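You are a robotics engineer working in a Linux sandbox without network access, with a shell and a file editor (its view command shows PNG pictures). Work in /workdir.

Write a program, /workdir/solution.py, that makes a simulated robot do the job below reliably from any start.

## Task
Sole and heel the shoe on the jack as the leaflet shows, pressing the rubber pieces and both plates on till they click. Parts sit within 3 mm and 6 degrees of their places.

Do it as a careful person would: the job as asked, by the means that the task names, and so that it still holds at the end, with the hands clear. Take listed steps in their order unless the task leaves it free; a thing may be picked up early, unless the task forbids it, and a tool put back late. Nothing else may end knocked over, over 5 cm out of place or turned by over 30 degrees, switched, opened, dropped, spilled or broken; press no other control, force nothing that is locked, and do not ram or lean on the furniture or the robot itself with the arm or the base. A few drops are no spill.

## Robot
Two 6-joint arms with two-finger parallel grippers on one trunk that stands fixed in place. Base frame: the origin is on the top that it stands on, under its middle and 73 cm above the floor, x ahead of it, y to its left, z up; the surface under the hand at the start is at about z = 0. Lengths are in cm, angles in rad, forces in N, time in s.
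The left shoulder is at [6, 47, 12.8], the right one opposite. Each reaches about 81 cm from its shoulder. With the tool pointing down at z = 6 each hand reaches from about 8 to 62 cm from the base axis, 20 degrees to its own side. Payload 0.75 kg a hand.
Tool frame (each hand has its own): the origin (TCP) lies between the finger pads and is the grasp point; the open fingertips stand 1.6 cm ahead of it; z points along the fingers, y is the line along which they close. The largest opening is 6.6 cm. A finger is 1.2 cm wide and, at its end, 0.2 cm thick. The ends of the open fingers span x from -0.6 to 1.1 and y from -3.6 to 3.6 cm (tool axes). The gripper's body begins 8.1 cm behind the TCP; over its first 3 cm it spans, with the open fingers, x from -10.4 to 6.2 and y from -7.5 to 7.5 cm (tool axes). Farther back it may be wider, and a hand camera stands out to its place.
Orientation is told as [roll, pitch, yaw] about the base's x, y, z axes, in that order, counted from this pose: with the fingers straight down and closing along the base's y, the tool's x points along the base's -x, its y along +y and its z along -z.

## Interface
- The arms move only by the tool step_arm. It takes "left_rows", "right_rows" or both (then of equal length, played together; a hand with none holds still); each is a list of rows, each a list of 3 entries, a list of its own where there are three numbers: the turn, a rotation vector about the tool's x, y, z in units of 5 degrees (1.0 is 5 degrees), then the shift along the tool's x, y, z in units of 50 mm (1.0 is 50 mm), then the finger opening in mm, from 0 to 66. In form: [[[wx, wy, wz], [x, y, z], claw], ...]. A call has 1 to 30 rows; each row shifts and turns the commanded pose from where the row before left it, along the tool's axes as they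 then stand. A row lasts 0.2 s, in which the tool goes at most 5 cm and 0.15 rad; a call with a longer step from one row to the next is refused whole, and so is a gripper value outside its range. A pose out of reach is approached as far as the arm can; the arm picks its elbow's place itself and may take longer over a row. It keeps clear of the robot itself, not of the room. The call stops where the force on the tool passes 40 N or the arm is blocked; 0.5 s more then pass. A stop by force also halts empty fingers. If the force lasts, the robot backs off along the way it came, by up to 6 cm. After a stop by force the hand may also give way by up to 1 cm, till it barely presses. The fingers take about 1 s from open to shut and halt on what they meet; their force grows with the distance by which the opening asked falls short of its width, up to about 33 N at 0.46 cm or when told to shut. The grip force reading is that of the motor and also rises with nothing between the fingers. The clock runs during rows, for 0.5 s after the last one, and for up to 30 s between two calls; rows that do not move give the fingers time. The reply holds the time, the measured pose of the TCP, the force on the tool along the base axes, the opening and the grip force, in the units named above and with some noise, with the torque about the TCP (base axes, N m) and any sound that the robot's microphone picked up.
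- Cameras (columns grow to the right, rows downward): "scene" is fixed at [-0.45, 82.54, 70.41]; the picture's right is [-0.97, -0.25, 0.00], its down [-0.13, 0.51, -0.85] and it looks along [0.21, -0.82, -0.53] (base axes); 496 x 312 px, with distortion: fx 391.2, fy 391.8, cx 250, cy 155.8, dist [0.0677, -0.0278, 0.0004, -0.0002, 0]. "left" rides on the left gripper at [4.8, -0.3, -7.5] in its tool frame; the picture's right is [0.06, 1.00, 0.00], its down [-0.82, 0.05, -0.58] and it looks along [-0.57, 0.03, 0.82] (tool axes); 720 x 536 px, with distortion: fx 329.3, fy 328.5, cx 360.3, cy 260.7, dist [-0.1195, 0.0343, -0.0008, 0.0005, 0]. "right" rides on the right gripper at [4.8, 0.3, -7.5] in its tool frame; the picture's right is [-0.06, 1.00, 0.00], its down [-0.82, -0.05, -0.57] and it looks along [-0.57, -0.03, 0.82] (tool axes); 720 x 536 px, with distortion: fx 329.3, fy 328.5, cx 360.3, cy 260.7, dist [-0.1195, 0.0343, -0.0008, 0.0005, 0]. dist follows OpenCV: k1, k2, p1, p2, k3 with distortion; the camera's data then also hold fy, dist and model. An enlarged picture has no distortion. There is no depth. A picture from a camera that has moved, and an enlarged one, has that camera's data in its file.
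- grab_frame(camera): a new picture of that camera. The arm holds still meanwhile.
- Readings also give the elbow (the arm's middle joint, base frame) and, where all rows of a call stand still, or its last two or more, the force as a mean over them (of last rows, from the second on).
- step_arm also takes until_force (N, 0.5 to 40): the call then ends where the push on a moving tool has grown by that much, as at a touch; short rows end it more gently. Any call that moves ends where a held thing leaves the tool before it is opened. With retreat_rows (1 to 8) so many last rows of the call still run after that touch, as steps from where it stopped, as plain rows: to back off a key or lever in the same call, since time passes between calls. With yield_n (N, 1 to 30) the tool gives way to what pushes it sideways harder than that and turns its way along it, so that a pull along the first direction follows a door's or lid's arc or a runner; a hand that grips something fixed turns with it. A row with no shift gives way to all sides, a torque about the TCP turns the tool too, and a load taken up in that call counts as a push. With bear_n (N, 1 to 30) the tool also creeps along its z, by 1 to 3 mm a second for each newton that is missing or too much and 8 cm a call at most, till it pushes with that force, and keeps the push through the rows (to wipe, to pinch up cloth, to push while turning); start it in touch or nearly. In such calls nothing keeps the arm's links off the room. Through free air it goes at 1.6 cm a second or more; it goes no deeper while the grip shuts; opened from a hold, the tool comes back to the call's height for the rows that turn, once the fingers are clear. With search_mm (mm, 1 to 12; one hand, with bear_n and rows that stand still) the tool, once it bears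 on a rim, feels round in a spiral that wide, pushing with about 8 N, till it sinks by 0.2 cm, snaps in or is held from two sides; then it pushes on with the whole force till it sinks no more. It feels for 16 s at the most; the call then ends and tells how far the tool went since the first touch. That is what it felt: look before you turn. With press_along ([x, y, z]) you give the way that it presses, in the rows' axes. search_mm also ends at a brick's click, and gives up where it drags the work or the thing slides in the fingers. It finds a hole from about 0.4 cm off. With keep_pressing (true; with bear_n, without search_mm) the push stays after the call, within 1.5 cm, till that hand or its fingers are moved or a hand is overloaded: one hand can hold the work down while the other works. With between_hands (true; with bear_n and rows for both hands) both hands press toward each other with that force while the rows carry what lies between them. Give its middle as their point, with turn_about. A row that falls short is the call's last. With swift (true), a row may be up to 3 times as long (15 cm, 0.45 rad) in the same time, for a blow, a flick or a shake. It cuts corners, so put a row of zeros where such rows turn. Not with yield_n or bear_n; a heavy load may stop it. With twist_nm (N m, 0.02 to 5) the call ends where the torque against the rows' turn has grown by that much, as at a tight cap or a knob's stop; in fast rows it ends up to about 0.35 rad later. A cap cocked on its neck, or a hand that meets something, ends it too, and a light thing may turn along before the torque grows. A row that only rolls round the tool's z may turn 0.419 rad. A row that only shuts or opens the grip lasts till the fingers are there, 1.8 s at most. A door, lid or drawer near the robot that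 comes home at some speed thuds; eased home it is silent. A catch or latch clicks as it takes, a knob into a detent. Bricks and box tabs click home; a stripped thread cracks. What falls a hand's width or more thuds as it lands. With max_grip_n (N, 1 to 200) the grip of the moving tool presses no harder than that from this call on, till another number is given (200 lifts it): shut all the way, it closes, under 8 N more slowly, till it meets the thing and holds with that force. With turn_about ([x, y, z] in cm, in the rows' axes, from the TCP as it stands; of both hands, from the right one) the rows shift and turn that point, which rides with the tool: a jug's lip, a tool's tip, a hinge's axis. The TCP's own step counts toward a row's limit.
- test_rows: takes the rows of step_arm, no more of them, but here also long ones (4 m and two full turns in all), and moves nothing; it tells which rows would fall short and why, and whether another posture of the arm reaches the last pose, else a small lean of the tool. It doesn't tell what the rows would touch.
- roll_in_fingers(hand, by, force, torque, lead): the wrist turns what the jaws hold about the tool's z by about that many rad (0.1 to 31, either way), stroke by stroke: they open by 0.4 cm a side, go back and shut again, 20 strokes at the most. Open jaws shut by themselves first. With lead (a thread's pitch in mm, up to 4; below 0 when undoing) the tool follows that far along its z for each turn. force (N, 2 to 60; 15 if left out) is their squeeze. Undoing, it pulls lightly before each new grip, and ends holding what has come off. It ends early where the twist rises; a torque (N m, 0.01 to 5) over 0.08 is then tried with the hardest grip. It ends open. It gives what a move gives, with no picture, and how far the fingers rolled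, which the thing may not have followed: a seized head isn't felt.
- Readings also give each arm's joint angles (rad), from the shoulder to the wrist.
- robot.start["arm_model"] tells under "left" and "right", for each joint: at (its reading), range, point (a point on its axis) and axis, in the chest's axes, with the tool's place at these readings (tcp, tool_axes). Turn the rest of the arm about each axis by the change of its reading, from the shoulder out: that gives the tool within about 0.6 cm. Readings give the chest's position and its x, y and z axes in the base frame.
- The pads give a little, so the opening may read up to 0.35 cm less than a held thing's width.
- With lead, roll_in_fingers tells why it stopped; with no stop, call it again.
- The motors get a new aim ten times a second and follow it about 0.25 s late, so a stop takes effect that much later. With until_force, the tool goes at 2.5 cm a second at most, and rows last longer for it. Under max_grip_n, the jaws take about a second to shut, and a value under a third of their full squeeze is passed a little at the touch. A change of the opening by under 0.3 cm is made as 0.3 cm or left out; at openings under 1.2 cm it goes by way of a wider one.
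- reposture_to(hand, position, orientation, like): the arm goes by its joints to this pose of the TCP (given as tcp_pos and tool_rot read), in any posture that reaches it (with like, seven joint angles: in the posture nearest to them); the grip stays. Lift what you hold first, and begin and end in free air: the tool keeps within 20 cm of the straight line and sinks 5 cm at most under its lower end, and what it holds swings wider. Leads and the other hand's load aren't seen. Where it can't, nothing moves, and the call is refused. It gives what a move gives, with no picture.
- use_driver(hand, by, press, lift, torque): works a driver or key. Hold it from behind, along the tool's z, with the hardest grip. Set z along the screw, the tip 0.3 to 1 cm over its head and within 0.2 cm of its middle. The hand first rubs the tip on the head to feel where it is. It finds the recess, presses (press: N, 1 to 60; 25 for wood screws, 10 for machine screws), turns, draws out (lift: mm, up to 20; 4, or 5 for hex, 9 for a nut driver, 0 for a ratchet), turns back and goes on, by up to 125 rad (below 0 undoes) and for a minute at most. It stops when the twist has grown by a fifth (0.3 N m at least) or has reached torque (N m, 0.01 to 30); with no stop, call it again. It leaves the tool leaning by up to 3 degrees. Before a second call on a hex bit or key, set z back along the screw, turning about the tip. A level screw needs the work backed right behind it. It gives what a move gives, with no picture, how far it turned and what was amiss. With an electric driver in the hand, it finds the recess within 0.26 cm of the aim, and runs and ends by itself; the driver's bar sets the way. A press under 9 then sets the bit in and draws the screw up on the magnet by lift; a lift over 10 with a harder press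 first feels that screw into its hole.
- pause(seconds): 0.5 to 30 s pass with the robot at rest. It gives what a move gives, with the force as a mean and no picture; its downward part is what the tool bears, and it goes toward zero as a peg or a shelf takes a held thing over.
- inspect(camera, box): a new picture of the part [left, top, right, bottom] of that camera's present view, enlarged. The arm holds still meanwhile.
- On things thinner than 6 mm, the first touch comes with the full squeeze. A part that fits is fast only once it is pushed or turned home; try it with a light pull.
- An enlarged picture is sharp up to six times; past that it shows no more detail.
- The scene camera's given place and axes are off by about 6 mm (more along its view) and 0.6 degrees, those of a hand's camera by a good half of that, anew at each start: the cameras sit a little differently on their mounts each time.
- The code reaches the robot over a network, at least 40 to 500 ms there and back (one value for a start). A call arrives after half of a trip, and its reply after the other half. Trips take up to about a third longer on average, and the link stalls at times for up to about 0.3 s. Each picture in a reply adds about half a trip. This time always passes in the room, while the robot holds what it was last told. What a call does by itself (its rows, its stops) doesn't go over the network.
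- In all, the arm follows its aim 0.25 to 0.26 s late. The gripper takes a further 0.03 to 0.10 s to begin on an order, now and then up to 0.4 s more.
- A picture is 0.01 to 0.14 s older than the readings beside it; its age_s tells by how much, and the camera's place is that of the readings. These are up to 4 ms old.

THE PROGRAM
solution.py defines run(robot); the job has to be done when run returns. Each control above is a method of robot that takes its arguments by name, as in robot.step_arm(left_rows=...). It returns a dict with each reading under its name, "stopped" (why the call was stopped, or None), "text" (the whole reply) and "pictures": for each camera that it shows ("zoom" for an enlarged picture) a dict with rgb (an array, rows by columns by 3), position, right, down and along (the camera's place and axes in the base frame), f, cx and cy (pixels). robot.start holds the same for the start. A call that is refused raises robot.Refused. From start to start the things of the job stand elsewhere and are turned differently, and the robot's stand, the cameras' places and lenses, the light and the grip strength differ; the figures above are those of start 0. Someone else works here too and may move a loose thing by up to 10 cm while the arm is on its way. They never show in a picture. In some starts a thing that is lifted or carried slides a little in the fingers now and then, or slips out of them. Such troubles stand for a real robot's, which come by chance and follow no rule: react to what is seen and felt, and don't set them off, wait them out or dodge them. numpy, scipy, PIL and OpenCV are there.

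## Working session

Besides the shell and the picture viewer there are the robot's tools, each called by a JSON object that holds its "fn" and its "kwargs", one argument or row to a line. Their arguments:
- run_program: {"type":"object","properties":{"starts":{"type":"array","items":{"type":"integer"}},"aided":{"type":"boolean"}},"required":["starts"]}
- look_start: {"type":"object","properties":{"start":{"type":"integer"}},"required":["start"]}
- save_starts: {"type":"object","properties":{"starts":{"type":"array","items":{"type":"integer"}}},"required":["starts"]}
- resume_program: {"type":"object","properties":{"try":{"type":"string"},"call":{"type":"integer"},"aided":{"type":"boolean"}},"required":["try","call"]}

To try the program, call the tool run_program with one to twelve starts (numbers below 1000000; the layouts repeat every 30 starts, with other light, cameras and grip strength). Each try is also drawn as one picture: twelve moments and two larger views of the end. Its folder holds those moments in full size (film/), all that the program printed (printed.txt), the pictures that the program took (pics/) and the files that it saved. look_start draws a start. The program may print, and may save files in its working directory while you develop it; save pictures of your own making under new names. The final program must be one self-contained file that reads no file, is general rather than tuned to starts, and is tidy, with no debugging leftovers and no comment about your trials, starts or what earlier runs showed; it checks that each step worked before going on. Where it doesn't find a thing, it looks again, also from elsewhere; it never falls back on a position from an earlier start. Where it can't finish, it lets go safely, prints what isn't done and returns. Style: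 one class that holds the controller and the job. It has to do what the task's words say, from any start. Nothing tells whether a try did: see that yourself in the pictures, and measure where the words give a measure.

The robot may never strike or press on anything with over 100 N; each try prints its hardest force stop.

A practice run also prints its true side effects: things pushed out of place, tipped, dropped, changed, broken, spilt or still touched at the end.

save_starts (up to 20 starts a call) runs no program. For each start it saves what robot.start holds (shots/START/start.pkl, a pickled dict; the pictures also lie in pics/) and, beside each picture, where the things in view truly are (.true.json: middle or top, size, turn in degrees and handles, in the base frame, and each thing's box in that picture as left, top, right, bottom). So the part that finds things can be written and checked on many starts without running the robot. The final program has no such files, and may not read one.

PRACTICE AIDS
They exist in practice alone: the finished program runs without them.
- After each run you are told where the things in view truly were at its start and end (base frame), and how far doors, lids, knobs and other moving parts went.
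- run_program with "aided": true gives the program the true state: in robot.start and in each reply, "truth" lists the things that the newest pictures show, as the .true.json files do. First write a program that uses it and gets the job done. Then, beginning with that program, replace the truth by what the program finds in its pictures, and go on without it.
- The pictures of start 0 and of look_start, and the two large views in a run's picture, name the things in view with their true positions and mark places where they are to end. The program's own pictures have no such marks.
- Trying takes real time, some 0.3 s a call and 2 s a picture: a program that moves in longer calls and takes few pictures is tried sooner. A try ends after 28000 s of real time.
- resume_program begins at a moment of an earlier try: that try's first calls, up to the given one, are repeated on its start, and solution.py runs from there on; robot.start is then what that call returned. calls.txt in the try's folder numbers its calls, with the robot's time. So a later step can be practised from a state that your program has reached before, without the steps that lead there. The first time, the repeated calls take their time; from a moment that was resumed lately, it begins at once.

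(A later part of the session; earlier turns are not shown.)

View /workdir/v/a.png

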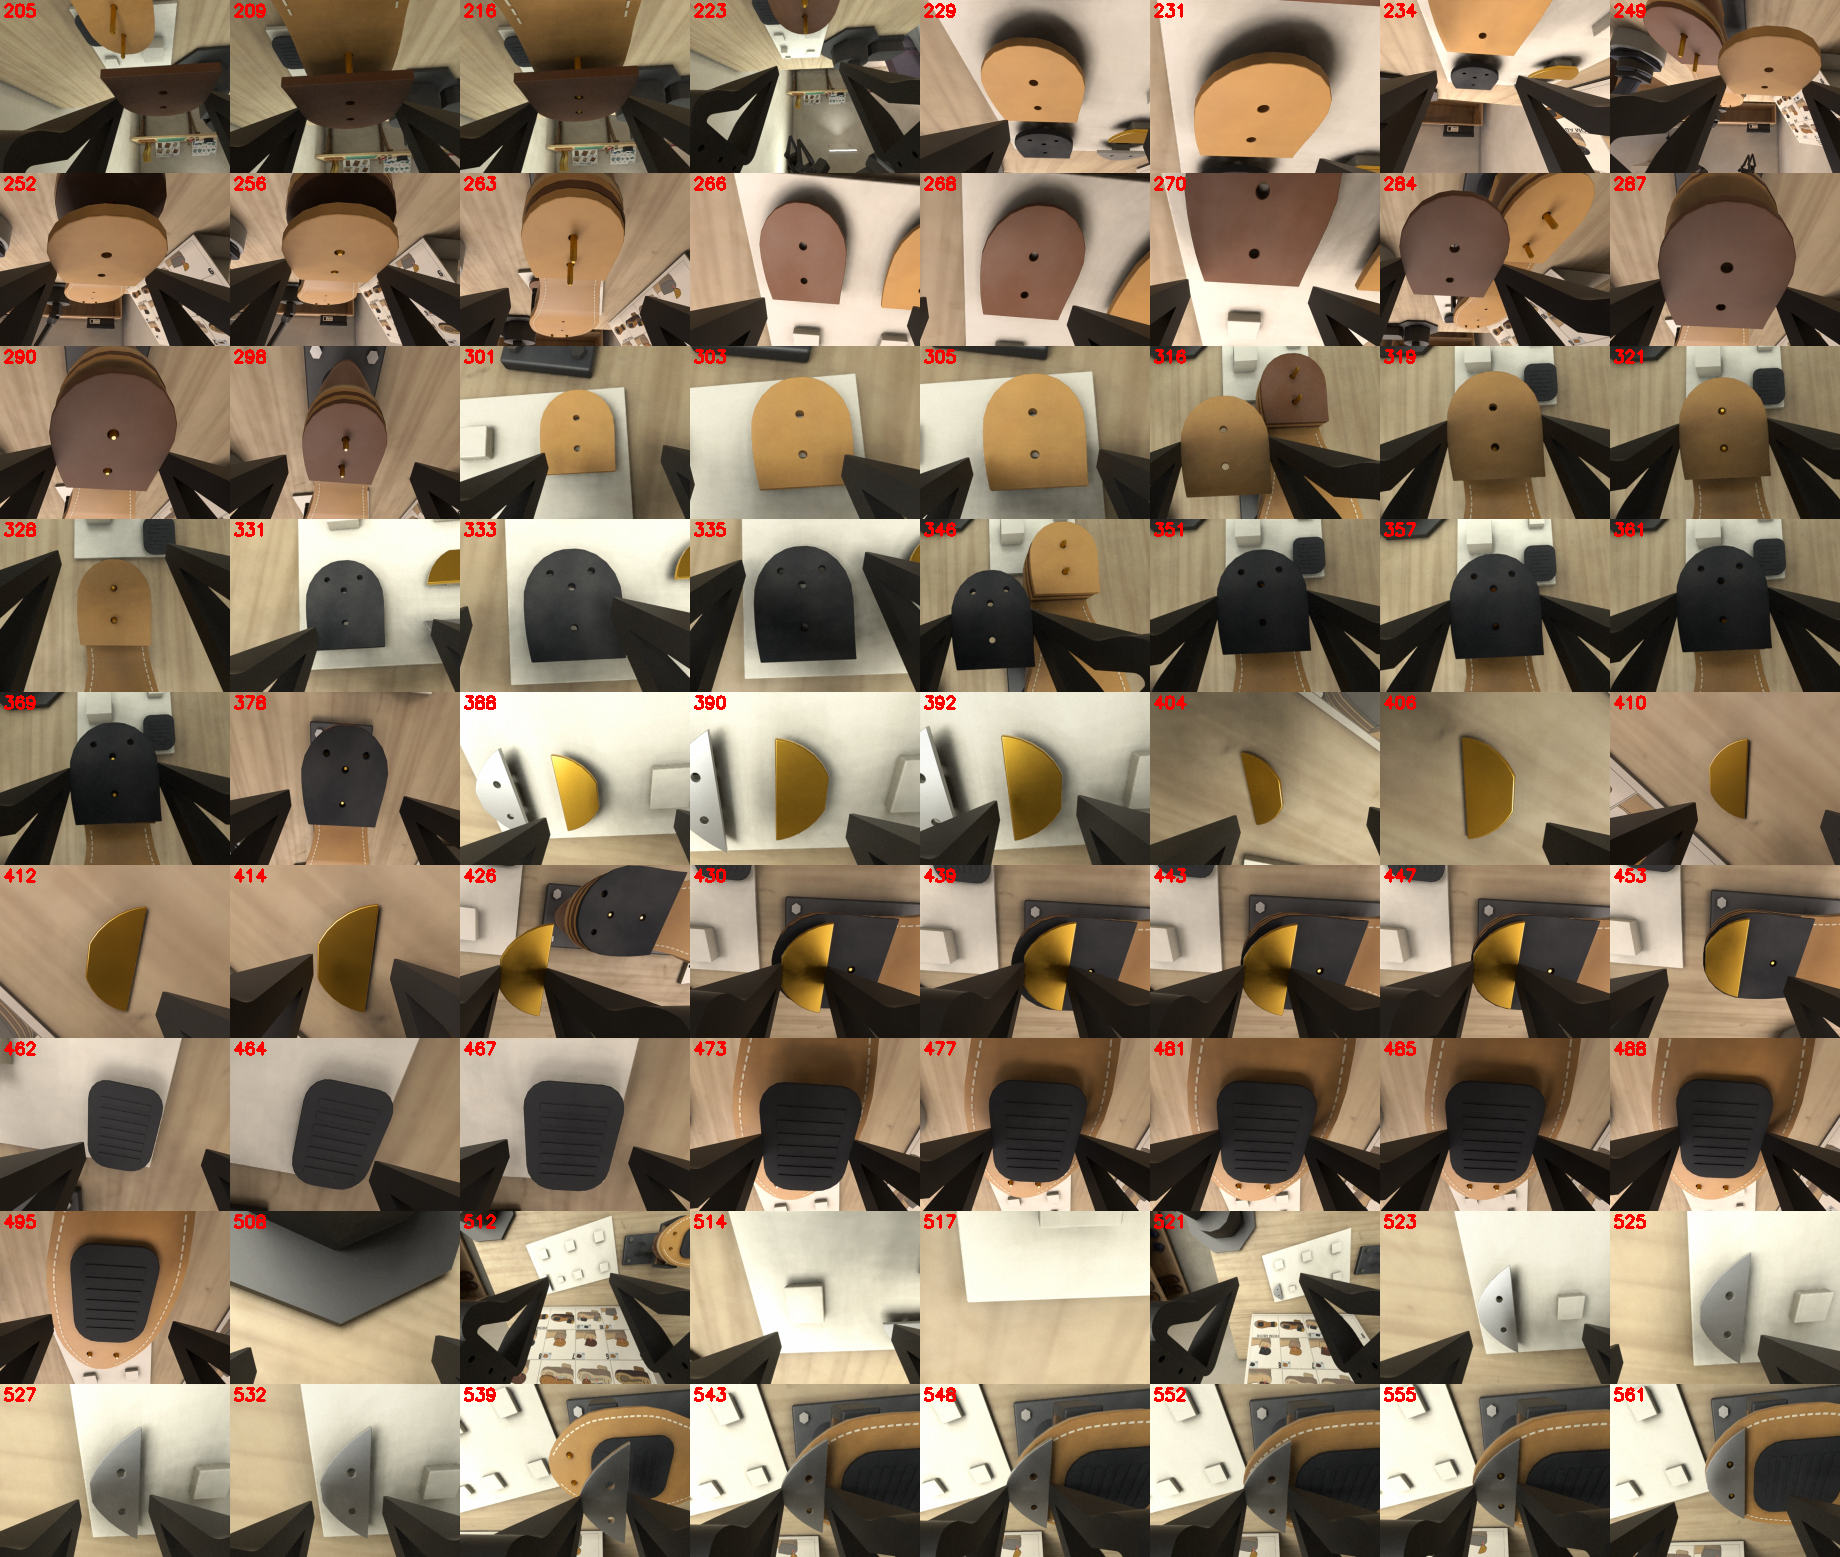

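View /workdir/v/b.png

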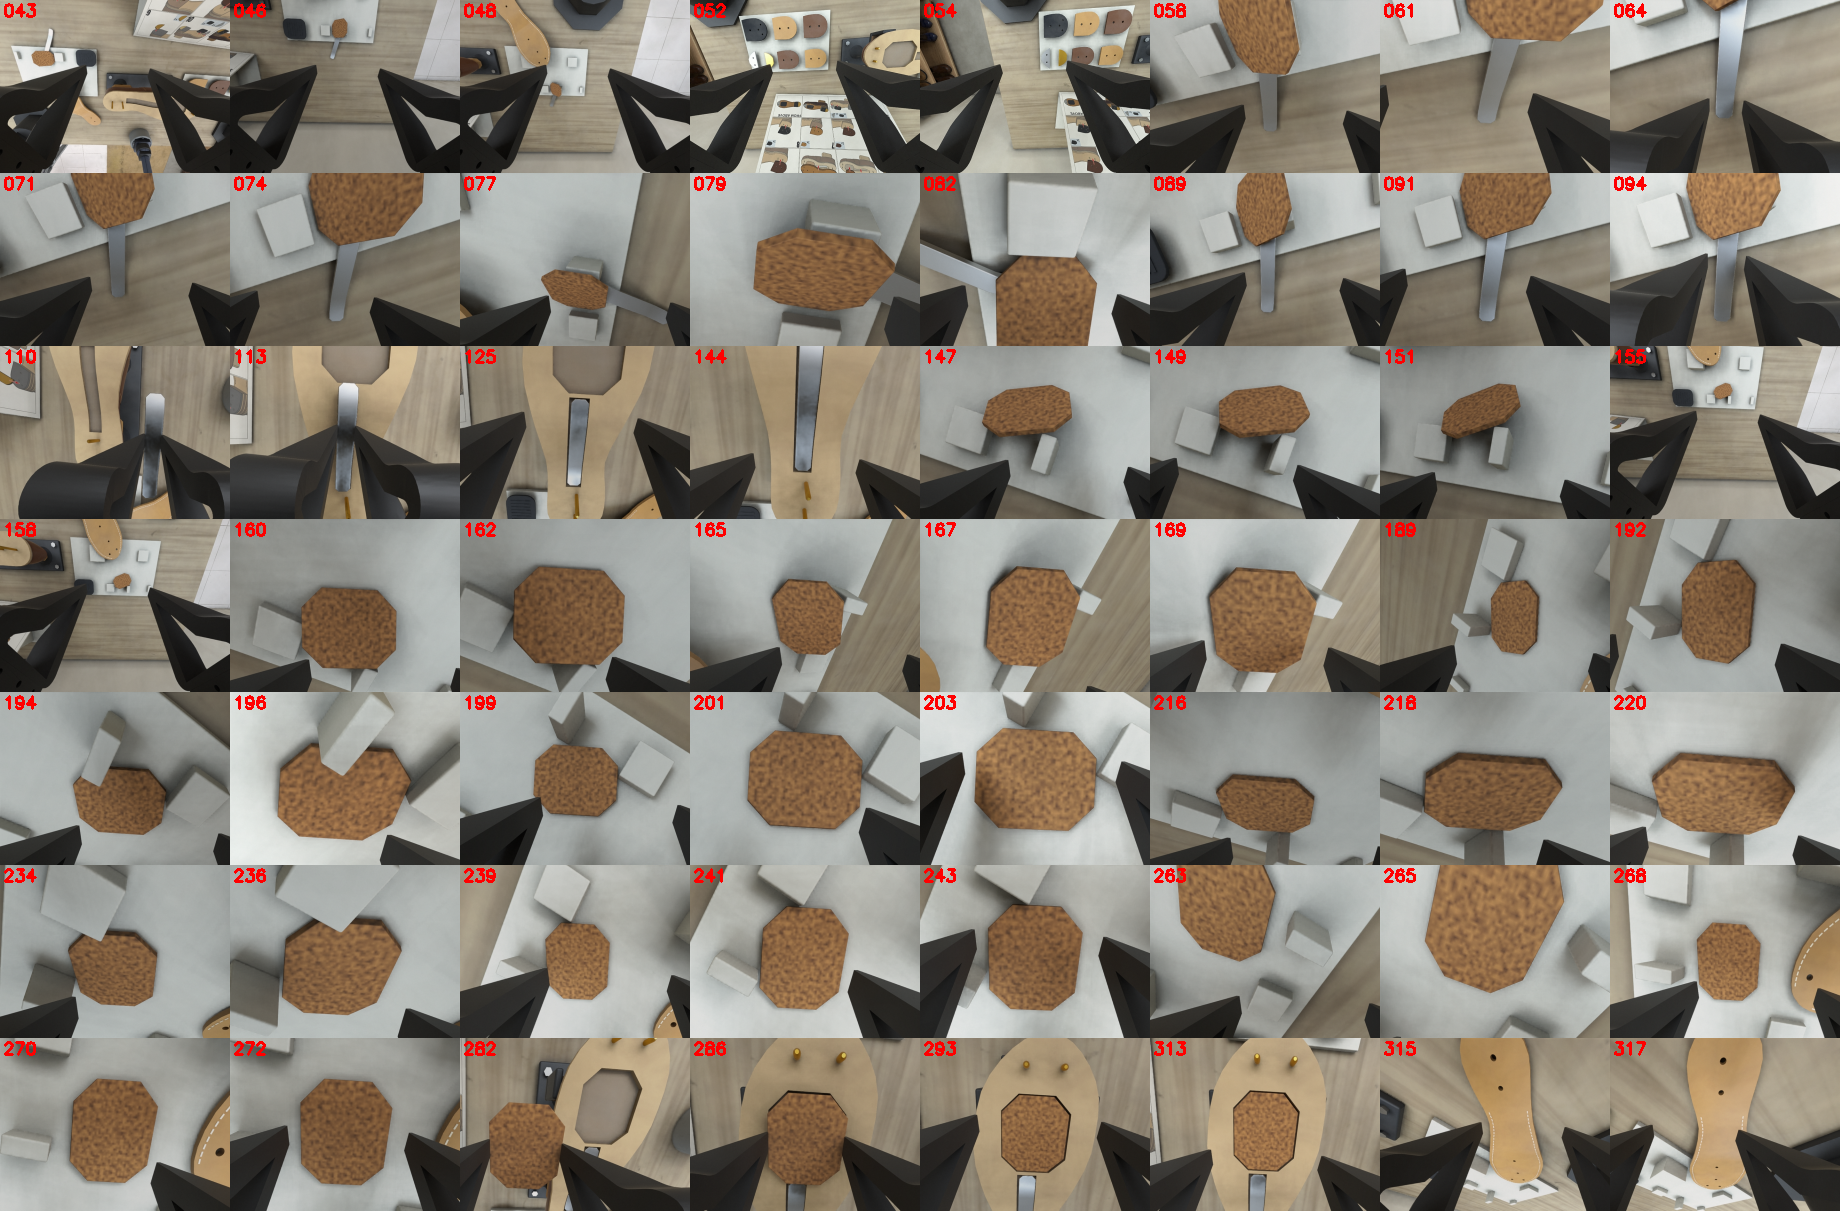

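```bash
cd /workdir && sed -n 420,800p src/e_job2.py
```

```text
        if best.support < enough:
            spread, step = [0.02, 0.06, 0.05, 0.3, 0.05, 0.15], 0.6 / max(held.part.size, 3)
            moves = [turn(y=droop) for droop in np.arange(-0.75, 0.76, min(step, 0.1))]
            moves += [shift(x, 0, z) @ turn(y=droop) for x, z, droop in itertools.product(
                np.arange(-1.2, 1.3, 0.3), (0, 0.3, 0.6), (-step, 0, step))]
            fits = [judge(own, shape, move @ held.pose, spread, 0.25) for move in moves]
            other = max(fits, key=lambda result: result.support * min(result.seen, 0.15))
            other = polish(own, shape, other, spread) if other.merit > 0 else other
            if other.support > best.support + margin + min(0.1 * departure(shape, other.pose, held.pose), 0.15):
                best, held.gauge = other, None
        self.say("hold", view.n, "sup %.2f seen %.2f" % (best.support, best.seen), twist_between(held.pose, best.pose, np.zeros(3)), held.gauge)
        if best.support < 0.45:
            raise Halt(f"the {held.part.name} cannot be made out in the fingers")
        held.pose = best.pose

    def check_shoe(self, view, part, leeway):
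        """Measure the shoe by the layer that a part is to rest on; false if too little of that is seen.

        The layer has play on the pins, so where those are in sight they tell how it lies on them.
        """
        base, model = footing(self.layers, part)
        gauged = view.arm.held is not None and view.arm.held.gauge is not None
        spread = [0.002, 0.002, 0.05 * leeway, leeway, leeway, 0.003 if gauged else leeway]
        starts = [np.zeros(3)] + [sign * way for sign in (1, -1) for way in np.diag([0.25, 0.25, 0.4]) if leeway > 0.2]
        result = max((fit(view, model, shift(*start) @ upright(self.shoe) @ base.pose, spread, 0.1 + 0.6 * leeway)
                      for start in starts), key=lambda result: result.support)
        self.say("shoe", view.n, "sup %.2f seen %.2f" % (result.support, result.seen), twist_between(self.shoe @ base.pose, result.pose, carry(self.shoe, part.seat[:3, 3])))
        if result.support < 0.55 or result.seen < 0.15:
            return False
        shoe = result.pose @ inv(base.pose)
        if base.part is not SHOE and not part.pegs:
            middle = part.places.mean(axis=0)
            guess = shift(*carry(shoe, middle) - carry(self.shoe, middle)) @ self.shoe
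            pins = fit(view, pins_for(part), guess, [0.0005] * 3 + [0.05, 0.05, 0.005], 0.15)
            self.say("   pins", "sup %.2f seen %.2f" % (pins.support, pins.seen), twist_between(shoe, pins.pose, carry(shoe, middle)))
            lie = inv(pins.pose) @ result.pose
            if pins.support > 0.6 and pins.seen > 0.7 and departure(base.part, lie, base.part.seat) < 0.35:
                shoe, base.pose = pins.pose, lie
        self.shoe = shoe
        return True

    def photo_of_seat(self, arm, seat):
        """A picture of the held part and its seat, by which the hold is measured."""
        part = arm.held.part
        place = carry(self.shoe @ seat, part.rim + 2.0 * unit(part.rim * [1, 1, 0]))
        view = self.photo(arm, np.vstack([place, carry(self.tool(arm) @ arm.held.pose, part.rim)]))
        self.check_hold(view)
        hide_part(view, part, view.tool @ arm.held.pose)
        return view

    def look_out(self, arm, seat):
        """Measure the held part and the shoe from where the one does not hide the other, then move over the seat."""
        self.shoe = self.home
        part, blocks, found = arm.held.part, self.blocks(arm), []
        base, model = footing(self.layers, part)
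        shape = sketch(pins=pins_for(part).pins, pieces=[(model, base.pose)])
        points, _, weight = edges(shape, seat[:3, 3] + [0, 0, 12], 300.0)
        weight = weight * np.exp(-np.square(norm(points - seat[:3, 3], axis=1) / (2 + part.size)))
        for x, y, z in itertools.product((-6, -3, 0, 3, 6), (-7, -3.5, 0, 3.5, 7), (0, 3)):
            tool = self.shoe @ shift(x, y, part.entry + 1.7 + z) @ seat @ inv(arm.held.pose)
            q = self.joints_for(arm, tool)
            if in_range(q, 0.03):
                seen = in_sight(self.imagine(arm, tool), carry(self.shoe, points)) @ weight / weight.sum()
                found.append((0.035 * norm([x, y, z]) - seen, q))
        postures = (q for _, q in sorted(found, key=lambda entry: entry[0])
                    if self.clearance(arm, q, blocks, held=arm.held) > 1.0)
        for q in itertools.islice(postures, 4):
            self.travel(arm, q)
            if self.check_shoe(self.photo_of_seat(arm, seat), part, 0.3):
                self.glide(arm, self.over(arm, seat, part.entry + 1.4), 2.5)
                return
        raise Halt("the shoe was not seen")

    def over(self, arm, seat, height):
        """The tool's pose that brings the held part so high over a seat."""
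        tool = self.shoe @ shift(z=height) @ seat @ inv(arm.held.pose)
        if not in_range(self.joints_for(arm, tool), -0.03):
            raise Halt(f"the {arm.held.part.name} cannot be brought to its place as it is held")
        return tool

    def hover(self, arm, seat, height):
        """Bring the held part over a seat, and measure both again until the part has stopped sliding."""
        for _ in range(3):
            self.glide(arm, self.over(arm, seat, height), rest=2)
            before = arm.held.pose
            self.check_shoe(self.photo_of_seat(arm, seat), arm.held.part, 0.04)
            if departure(arm.held.part, arm.held.pose, before) < 0.4:
                return

    def drop_in(self, arm, seat):
        """Hold a part just over its hollow, true to a fraction of a millimetre."""
        part = arm.held.part
        self.look_out(arm, seat)
        self.hover(arm, seat, part.thick + 0.5)
        tips = carry(seat @ inv(arm.held.pose), [(-0.5, 0, 0), (0.5, 0, 0)])
        height = 0.1 + max(part.thick, (rise(tips[:, 0]) - tips[:, 2]).max())
        self.settle(arm, self.over(arm, seat, height), carry(self.shoe, seat[:3, 3]),
                    [0.02, 0.02, 0.04 / part.size, 0.035, 0.035, 0.08])
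        self.say("drop", height)

    def overhang(self, arm):
        """How far the fingertips reach under the held part."""
        tips = fingertips(inv(arm.held.pose), arm.gap)
        return (arm.held.part.height(tips[:, 0]) - tips[:, 2]).max()

    def touch_down(self, arm, seat, aside):
        """Lower the held part, a little aside of its seat, past where its pins or pegs engage or until they stop it.

        Gives how far each of them then is from where it belongs, and the picture that told this.
        """
        part, trial = arm.held.part, shift(*aside) @ seat
        places = carry(seat @ inv(part.seat), part.places)
        pivot = carry(self.shoe, places.mean(axis=0) + [0, 0, part.entry])
        above = self.over(arm, trial, part.entry + 1.3)
        if norm((above - self.tool(arm))[:2, 3]) > 0.15:
            self.glide(arm, above, learn=False)
        self.hover(arm, trial, part.entry + 0.45)
        for _ in range(3):
            self.settle(arm, self.over(arm, trial, part.entry + 0.3), pivot,
                        [0.02, 0.02, 0.004 if part is OUTSOLE else 0.02, 0.05, 0.05, 0.15], 6)
            if self.lower(arm, self.over(arm, trial, part.entry - 0.7)) < 0.95:
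                break
        view = self.photo_of_seat(arm, seat)
        left = carry(inv(self.shoe) @ view.tool @ arm.held.pose @ inv(seat), places) - places
        self.say("thread", np.array(aside), "entry %.2f oh %.2f" % (part.entry, self.overhang(arm)), left.ravel(), arm.force)
        return left, view

    def gauge(self, view, heights):
        """Put the hold and the shoe right by the heights at which the held part is stopped beside its place."""
        held = view.arm.held
        pose = view.tool @ held.pose
        half = as_felt(view, pose, np.clip(held.part.entry - heights.mean(), -0.5, 0.5) / 2) @ inv(pose)
        held.pose, self.shoe = inv(view.tool) @ half @ pose, inv(half) @ self.shoe
        held.gauge = heights - heights.mean() + held.part.entry

    def thread(self, arm, seat):
        """Set the held part onto its pins, or its pegs into their holes, trying the likeliest place after each miss.

        A part that goes in only a little way is first stood beside them, to gauge the height at which it is stopped.
        """
        held, part = arm.held, arm.held.part
        odds, drift = (1 + np.square(ASIDES / 0.15).sum(axis=1)) ** -2, np.zeros(2)
        for attempt in range(12):
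            if attempt == 6 and self.overhang(arm) > part.entry - 0.2:
                break
            if attempt % 6 == 0:
                held.gauge = None
                self.look_out(arm, seat)
            gauging = bool(part.press) and held.gauge is None
            aim = ASIDES[gaussian_filter(odds.reshape(21, 21), 1.5).argmax()] + [0.5 * gauging, 0]
            left, view = self.touch_down(arm, seat, aim - drift)
            place, heights = left[:, :2].mean(axis=0), left[:, 2]
            gain = (part.entry - 0.09 if held.gauge is None else held.gauge) - heights
            if part.press and self.clicked or not gauging and gain.mean() > 0.11 and gain.min() > 0.05:
                if not part.press:
                    self.slide_down(arm, shift(*place / 2) @ seat)
                return self.relax(arm)
            drift += 0.5 * np.clip(place - aim, -0.2, 0.2)
            if gauging:
                self.gauge(view, heights)
            elif part.press and gain.mean() < -0.18:
                held.gauge = None
            else:
                odds *= 1 - 0.9 * np.exp(-(norm(ASIDES - place, axis=1) / 0.11) ** 4)
            self.glide(arm, shift(z=1.0) @ self.tool(arm), learn=False)
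        held.thing.deeper = max(held.thing.deeper - max(self.overhang(arm) - part.entry + 0.3, 0), -0.12)
        raise Halt(f"the {part.name} did not go onto its pins")

    def slide_down(self, arm, seat):
        """Lower a part along its pins as far as the fingertips leave room.

        The outsole meets two more pins on the way, and is waggled so that its toe drops onto them.
        """
        whole = arm.held.part is OUTSOLE
        if whole:
            self.glide(arm, self.over(arm, seat, 1.5), learn=False)
            self.photo_of_seat(arm, seat)
            self.settle(arm, self.over(arm, seat, 1.35), carry(self.shoe, OUTSOLE.places.mean(axis=0)),
                        [0.02, 0.01, 0.003, 0.1, 0.1, 0.2], 4)
        tool = self.over(arm, seat, max(self.overhang(arm), 0.1))
        self.lower(arm, tool)
        if whole:
            heel, now = carry(self.shoe, OUTSOLE.places.mean(axis=0)), self.tool(arm)
            angles = 0.03 * np.sin(np.linspace(0, 2 * np.pi, 17))
            path = np.array([self.joints_for(arm, twisted(tool, np.r_[0, 0, angle, 0, 0, 0], heel)) for angle in angles])
            self.follow(arm, path + arm.q - self.joints_for(arm, now), rest=1, learn=False)
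            self.say("   waggled", twist_between(tool, now, heel), twist_between(tool, self.tool(arm), heel))

    # ------------------------------------------------------------------------ making it sit

    def astray(self, thing):
        """How far a thing is from its seat."""
        return departure(thing.part, thing.pose, self.shoe @ self.seat_of(thing.part))

    def inspect_seat(self, arm, thing):
        """Measure how a part lies at its seat, against the shoe in the same picture."""
        part, seat = thing.part, self.shoe @ self.seat_of(thing.part)
        view = self.photo(arm, carry(seat, part.rim + 2.5 * unit(part.rim * [1, 1, 0])))
        spread = [0.02] * 3 + [0.25, 0.25, 0.1]
        shape = Record(**{**vars(part), "thick": 0.0}) if part.sunk else part
        top = shift(z=part.thick - shape.thick)
        results = [judge(view, shape, guess @ top, spread, 0.3) for guess in (seat, thing.pose)]
        result = polish(view, shape, max(results, key=lambda result: result.merit), spread)
        self.say("seat", view.n, part.name, "sup %.2f merit %.2f colour %.2f" % (result.support, result.merit, result.colour))
        if result.support < 0.55 or result.colour < (0.3 if part.sunk else 0.15):
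            self.forget(thing)
            raise Halt(f"the {part.name} is not in its seat")
        pose = result.pose @ inv(top)
        thing.pose, thing.view = as_felt(view, pose, max(seat[2, 3] - pose[2, 3], 0)), None
        hide_part(view, part, thing.pose)
        self.check_shoe(view, part, 0.15)
        self.say("   lies", twist_between(self.shoe @ self.seat_of(part), thing.pose, seat[:3, 3]), "astray %.2f" % self.astray(thing))

    def poise(self, thing, touches):
        """Bring the best placed hand over a part in its seat, and look at the part from there.

        touches are sets of holds that correspond one by one. Gives the arm and, for each set,
        the tool's pose in the shoe frame.
        """
        seat = self.seat_of(thing.part)
        blocks = [TABLE] + self.standing(thing)
        costs = sum(self.efforts(holds, self.home @ seat, holds.up[:, 2] > 0.8, holds.cost, blocks, 0.15, True)
                    for holds in touches)
        side, k = np.unravel_index(costs.argmin(), costs.shape)
        if np.isinf(costs.min()):
            self.stumped += 2
            raise Halt(f"the {thing.part.name} cannot be reached in its seat")
        arm, tools = self.arms[side], [seat @ holds.tool[k] for holds in touches]
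        self.say("poise", arm.name, "cost %.2f" % costs.min(), tools[0][:3, 2])
        self.park(self.other(arm))
        arm.opening = OPEN
        self.travel(arm, self.joints_for(arm, self.shoe @ shift(z=3.0) @ tools[0]))
        self.inspect_seat(arm, thing)
        return arm, tools

    def comb(self, thing):
        """Shut the fingers gently just over a seated part's face, which pushes home an edge that stands proud.

        Where they catch the part by both sides, they ease it toward its middle. True once they pass freely.
        """
        part = thing.part
        touches = [holds_of(part, [line], part.thick + 0.14, np.arange(-0.48, 0.5, 0.12)) for line in part.combs]
        arm, tools = self.poise(thing, touches)
        opening, free = min(touches[0].width[0] + 1.6, OPEN), 0
        for tool in itertools.islice(itertools.cycle(tools), 8):
            arm.opening = opening
            self.glide(arm, self.shoe @ shift(z=0.9) @ tool, 1.5, rest=1)
            self.glide(arm, self.shoe @ shift(z=0.1) @ tool, rest=1)
            self.settle(arm, self.shoe @ tool, carry(self.shoe, tool[:3, 3]), [0.012, 0.04, 0.03, 0.1, 0.1, 0.05], 5)
            self.grip(arm, 0.0, max_grip_n=5)
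            free = free + 1 if arm.gap < 0.5 else 0
            self.say("comb", arm.gap, twist_between(self.shoe @ tool, self.tool(arm), carry(self.shoe, tool[:3, 3])))
            if not free:
                inward = 0.25 * np.sign(part.seat[0, 3] - tool[0, 3])
                self.glide(arm, self.shoe @ shift(inward, 0, part.slope(tool[0, 3] - part.seat[0, 3]) * inward) @ tool,
                           sway=SWAY, rest=1, learn=False)
            self.grip(arm, opening if not free else arm.gap + 1.0, max_grip_n=200)
            self.glide(arm, shift(z=0.9) @ self.tool(arm), 1.5)
            if free == len(tools):
                break
        arm.opening = OPEN
        self.glide(arm, shift(z=2.2) @ self.tool(arm), 2.0)
        self.inspect_seat(arm, thing)
        return free == len(tools) and norm((thing.pose - self.shoe @ part.seat)[:2, 3]) < 0.6

    def press(self, thing):
        """Press a part with the shut fingertips, harder step by step and at one spot after another; true if it clicks."""
        part = thing.part
        touches = [touches_at((*spot - part.seat[:2, 3], part.thick), np.arange(-0.24, 0.25, 0.12)) for spot in part.press]
        arm, tools = self.poise(thing, touches)
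        self.grip(arm, 0.0)
        for tool, deepest in zip(self.shoe @ tools, (3.0, 4.2, 4.2)):
            self.glide(arm, shift(z=0.9) @ tool, rest=1)
            self.settle(arm, shift(z=0.8) @ tool, tool[:3, 3], [0.03] * 3 + [0.12, 0.12, 0.3])
            for depth in np.arange(0.2, deepest + 0.1, 0.4):
                moved = self.glide(arm, shift(z=-depth) @ tool, 0.4, learn=False)
                self.say("press", depth, twist_between(tool, self.tool(arm), tool[:3, 3]), arm.force)
                if self.clicked or not moved or norm(self.tool(arm)[:2, 3] - tool[:2, 3]) > 0.8:
                    break
            self.glide(arm, shift(z=1.5) @ tool, 1.5, learn=False)
            if self.clicked:
                break
        arm.opening = OPEN
        self.glide(arm, shift(z=2.0) @ self.tool(arm), 2.0)
        if not self.clicked:
            self.inspect_seat(arm, thing)
        return self.clicked

    def make_fast(self, arm, thing):
        """Finish a part that lies at its seat; true if it then sits as it should."""
        part = thing.part
        if part.press:
            return self.clicked or self.press(thing)
        if part.sunk:
            return self.comb(thing)
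        if arm is not None:
            self.inspect_seat(arm, thing)
        return self.astray(thing) < 0.45

    # ------------------------------------------------------------------------ the job

    def move(self, thing, aside=False):
        """Bring a thing one stage on: to its seat, to where it can be better taken, or out of the way.

        Where another thing lies on it, that one is moved instead. Gives the arm that did it.
        """
        plan = self.approach(thing, aside)
        if not aside and (plan is None or thing.support < 0.72) and thing.pose[2, 3] < SEAT_HEIGHT - 3:
            for other in self.neighbours(thing):
                return self.move(other, True)
        if plan is None:
            self.stumped += 1
            return self.nudge(thing)
        with self.trying(thing, plan, thing.pick_setbacks):
            self.pick(thing, plan)
        if plan.seat is None:
            self.put_down(plan.arm, plan.goal @ plan.tool, plan.dragged)
            thing.pick_setbacks[:] = 0.0
        else:
            with self.trying(thing, plan, thing.seat_setbacks):
                (self.drop_in if thing.part.sunk else self.thread)(plan.arm, plan.seat)
        self.let_go(plan.arm)
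        if plan.seat is None and lean_of(thing.part, plan.goal) > 0.6:
            thing.pose = plan.rest
        return plan.arm

    def recover(self):
        """After a halt: put back what is still held, open the hands and lift them clear."""
        for arm in self.arms:
            try:
                if arm.held is not None:
                    self.glide(arm, shift(z=3) @ self.tool(arm))
                    back = arm.held.origin @ inv(arm.held.pose)
                    self.put_down(arm, back if in_range(self.joints_for(arm, back)) else arm.held.taken)
                    self.let_go(arm)
            except MISHAPS:
                self.say("recover failed")
                if arm.held is not None:
                    self.lose(arm)
            with contextlib.suppress(*MISHAPS):
                if self.clearance(arm, arm.q, self.blocks(arm)) < 2.5:
                    self.grip(arm, arm.gap + 1.0 if arm.opening == 0 else arm.opening, max_grip_n=200)
                    self.glide(arm, shift(z=3) @ self.tool(arm))
                self.grip(arm, OPEN, max_grip_n=200)

    def fit_on(self, thing):
        """Bring a thing to its seat and make it sit, going again from wherever a mishap leaves it."""
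        part, unseated = thing.part, False
        trouble = f"the {part.name} could not be brought to its seat"
        self.clicked, self.searches, self.stumped = False, 0, 0
        for _ in range(24):
            try:
                if part.press and self.clicked:
                    break
                self.seek(thing)
                arm = None
                if unseated or self.astray(thing) > 1.2:
                    # A sunk part may give no hold, and is then combed once more.
                    unseated &= not part.sunk
                    arm, unseated = self.move(thing), False
                if self.astray(thing) <= 1.2:
                    if self.make_fast(arm, thing):
                        break
                    unseated = True
                    raise Halt(f"the {part.name} does not sit")
            except MISHAPS as why:
                self.say("HALT", why)
                trouble = str(why)
                print(f"Setback: {trouble}.")
                self.recover()
                if self.searches > 2:
                    raise
        else:
            raise Halt(trouble)
        seat = self.seat_of(part)
        thing.done, thing.pose = True, self.home @ seat
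        if not part.sunk:
            self.layers.append(Record(part=part, pose=seat))

    def get_ready(self):
        """Find the shoe, calibrate the arms on it, and learn what stands and lies on the table."""
```

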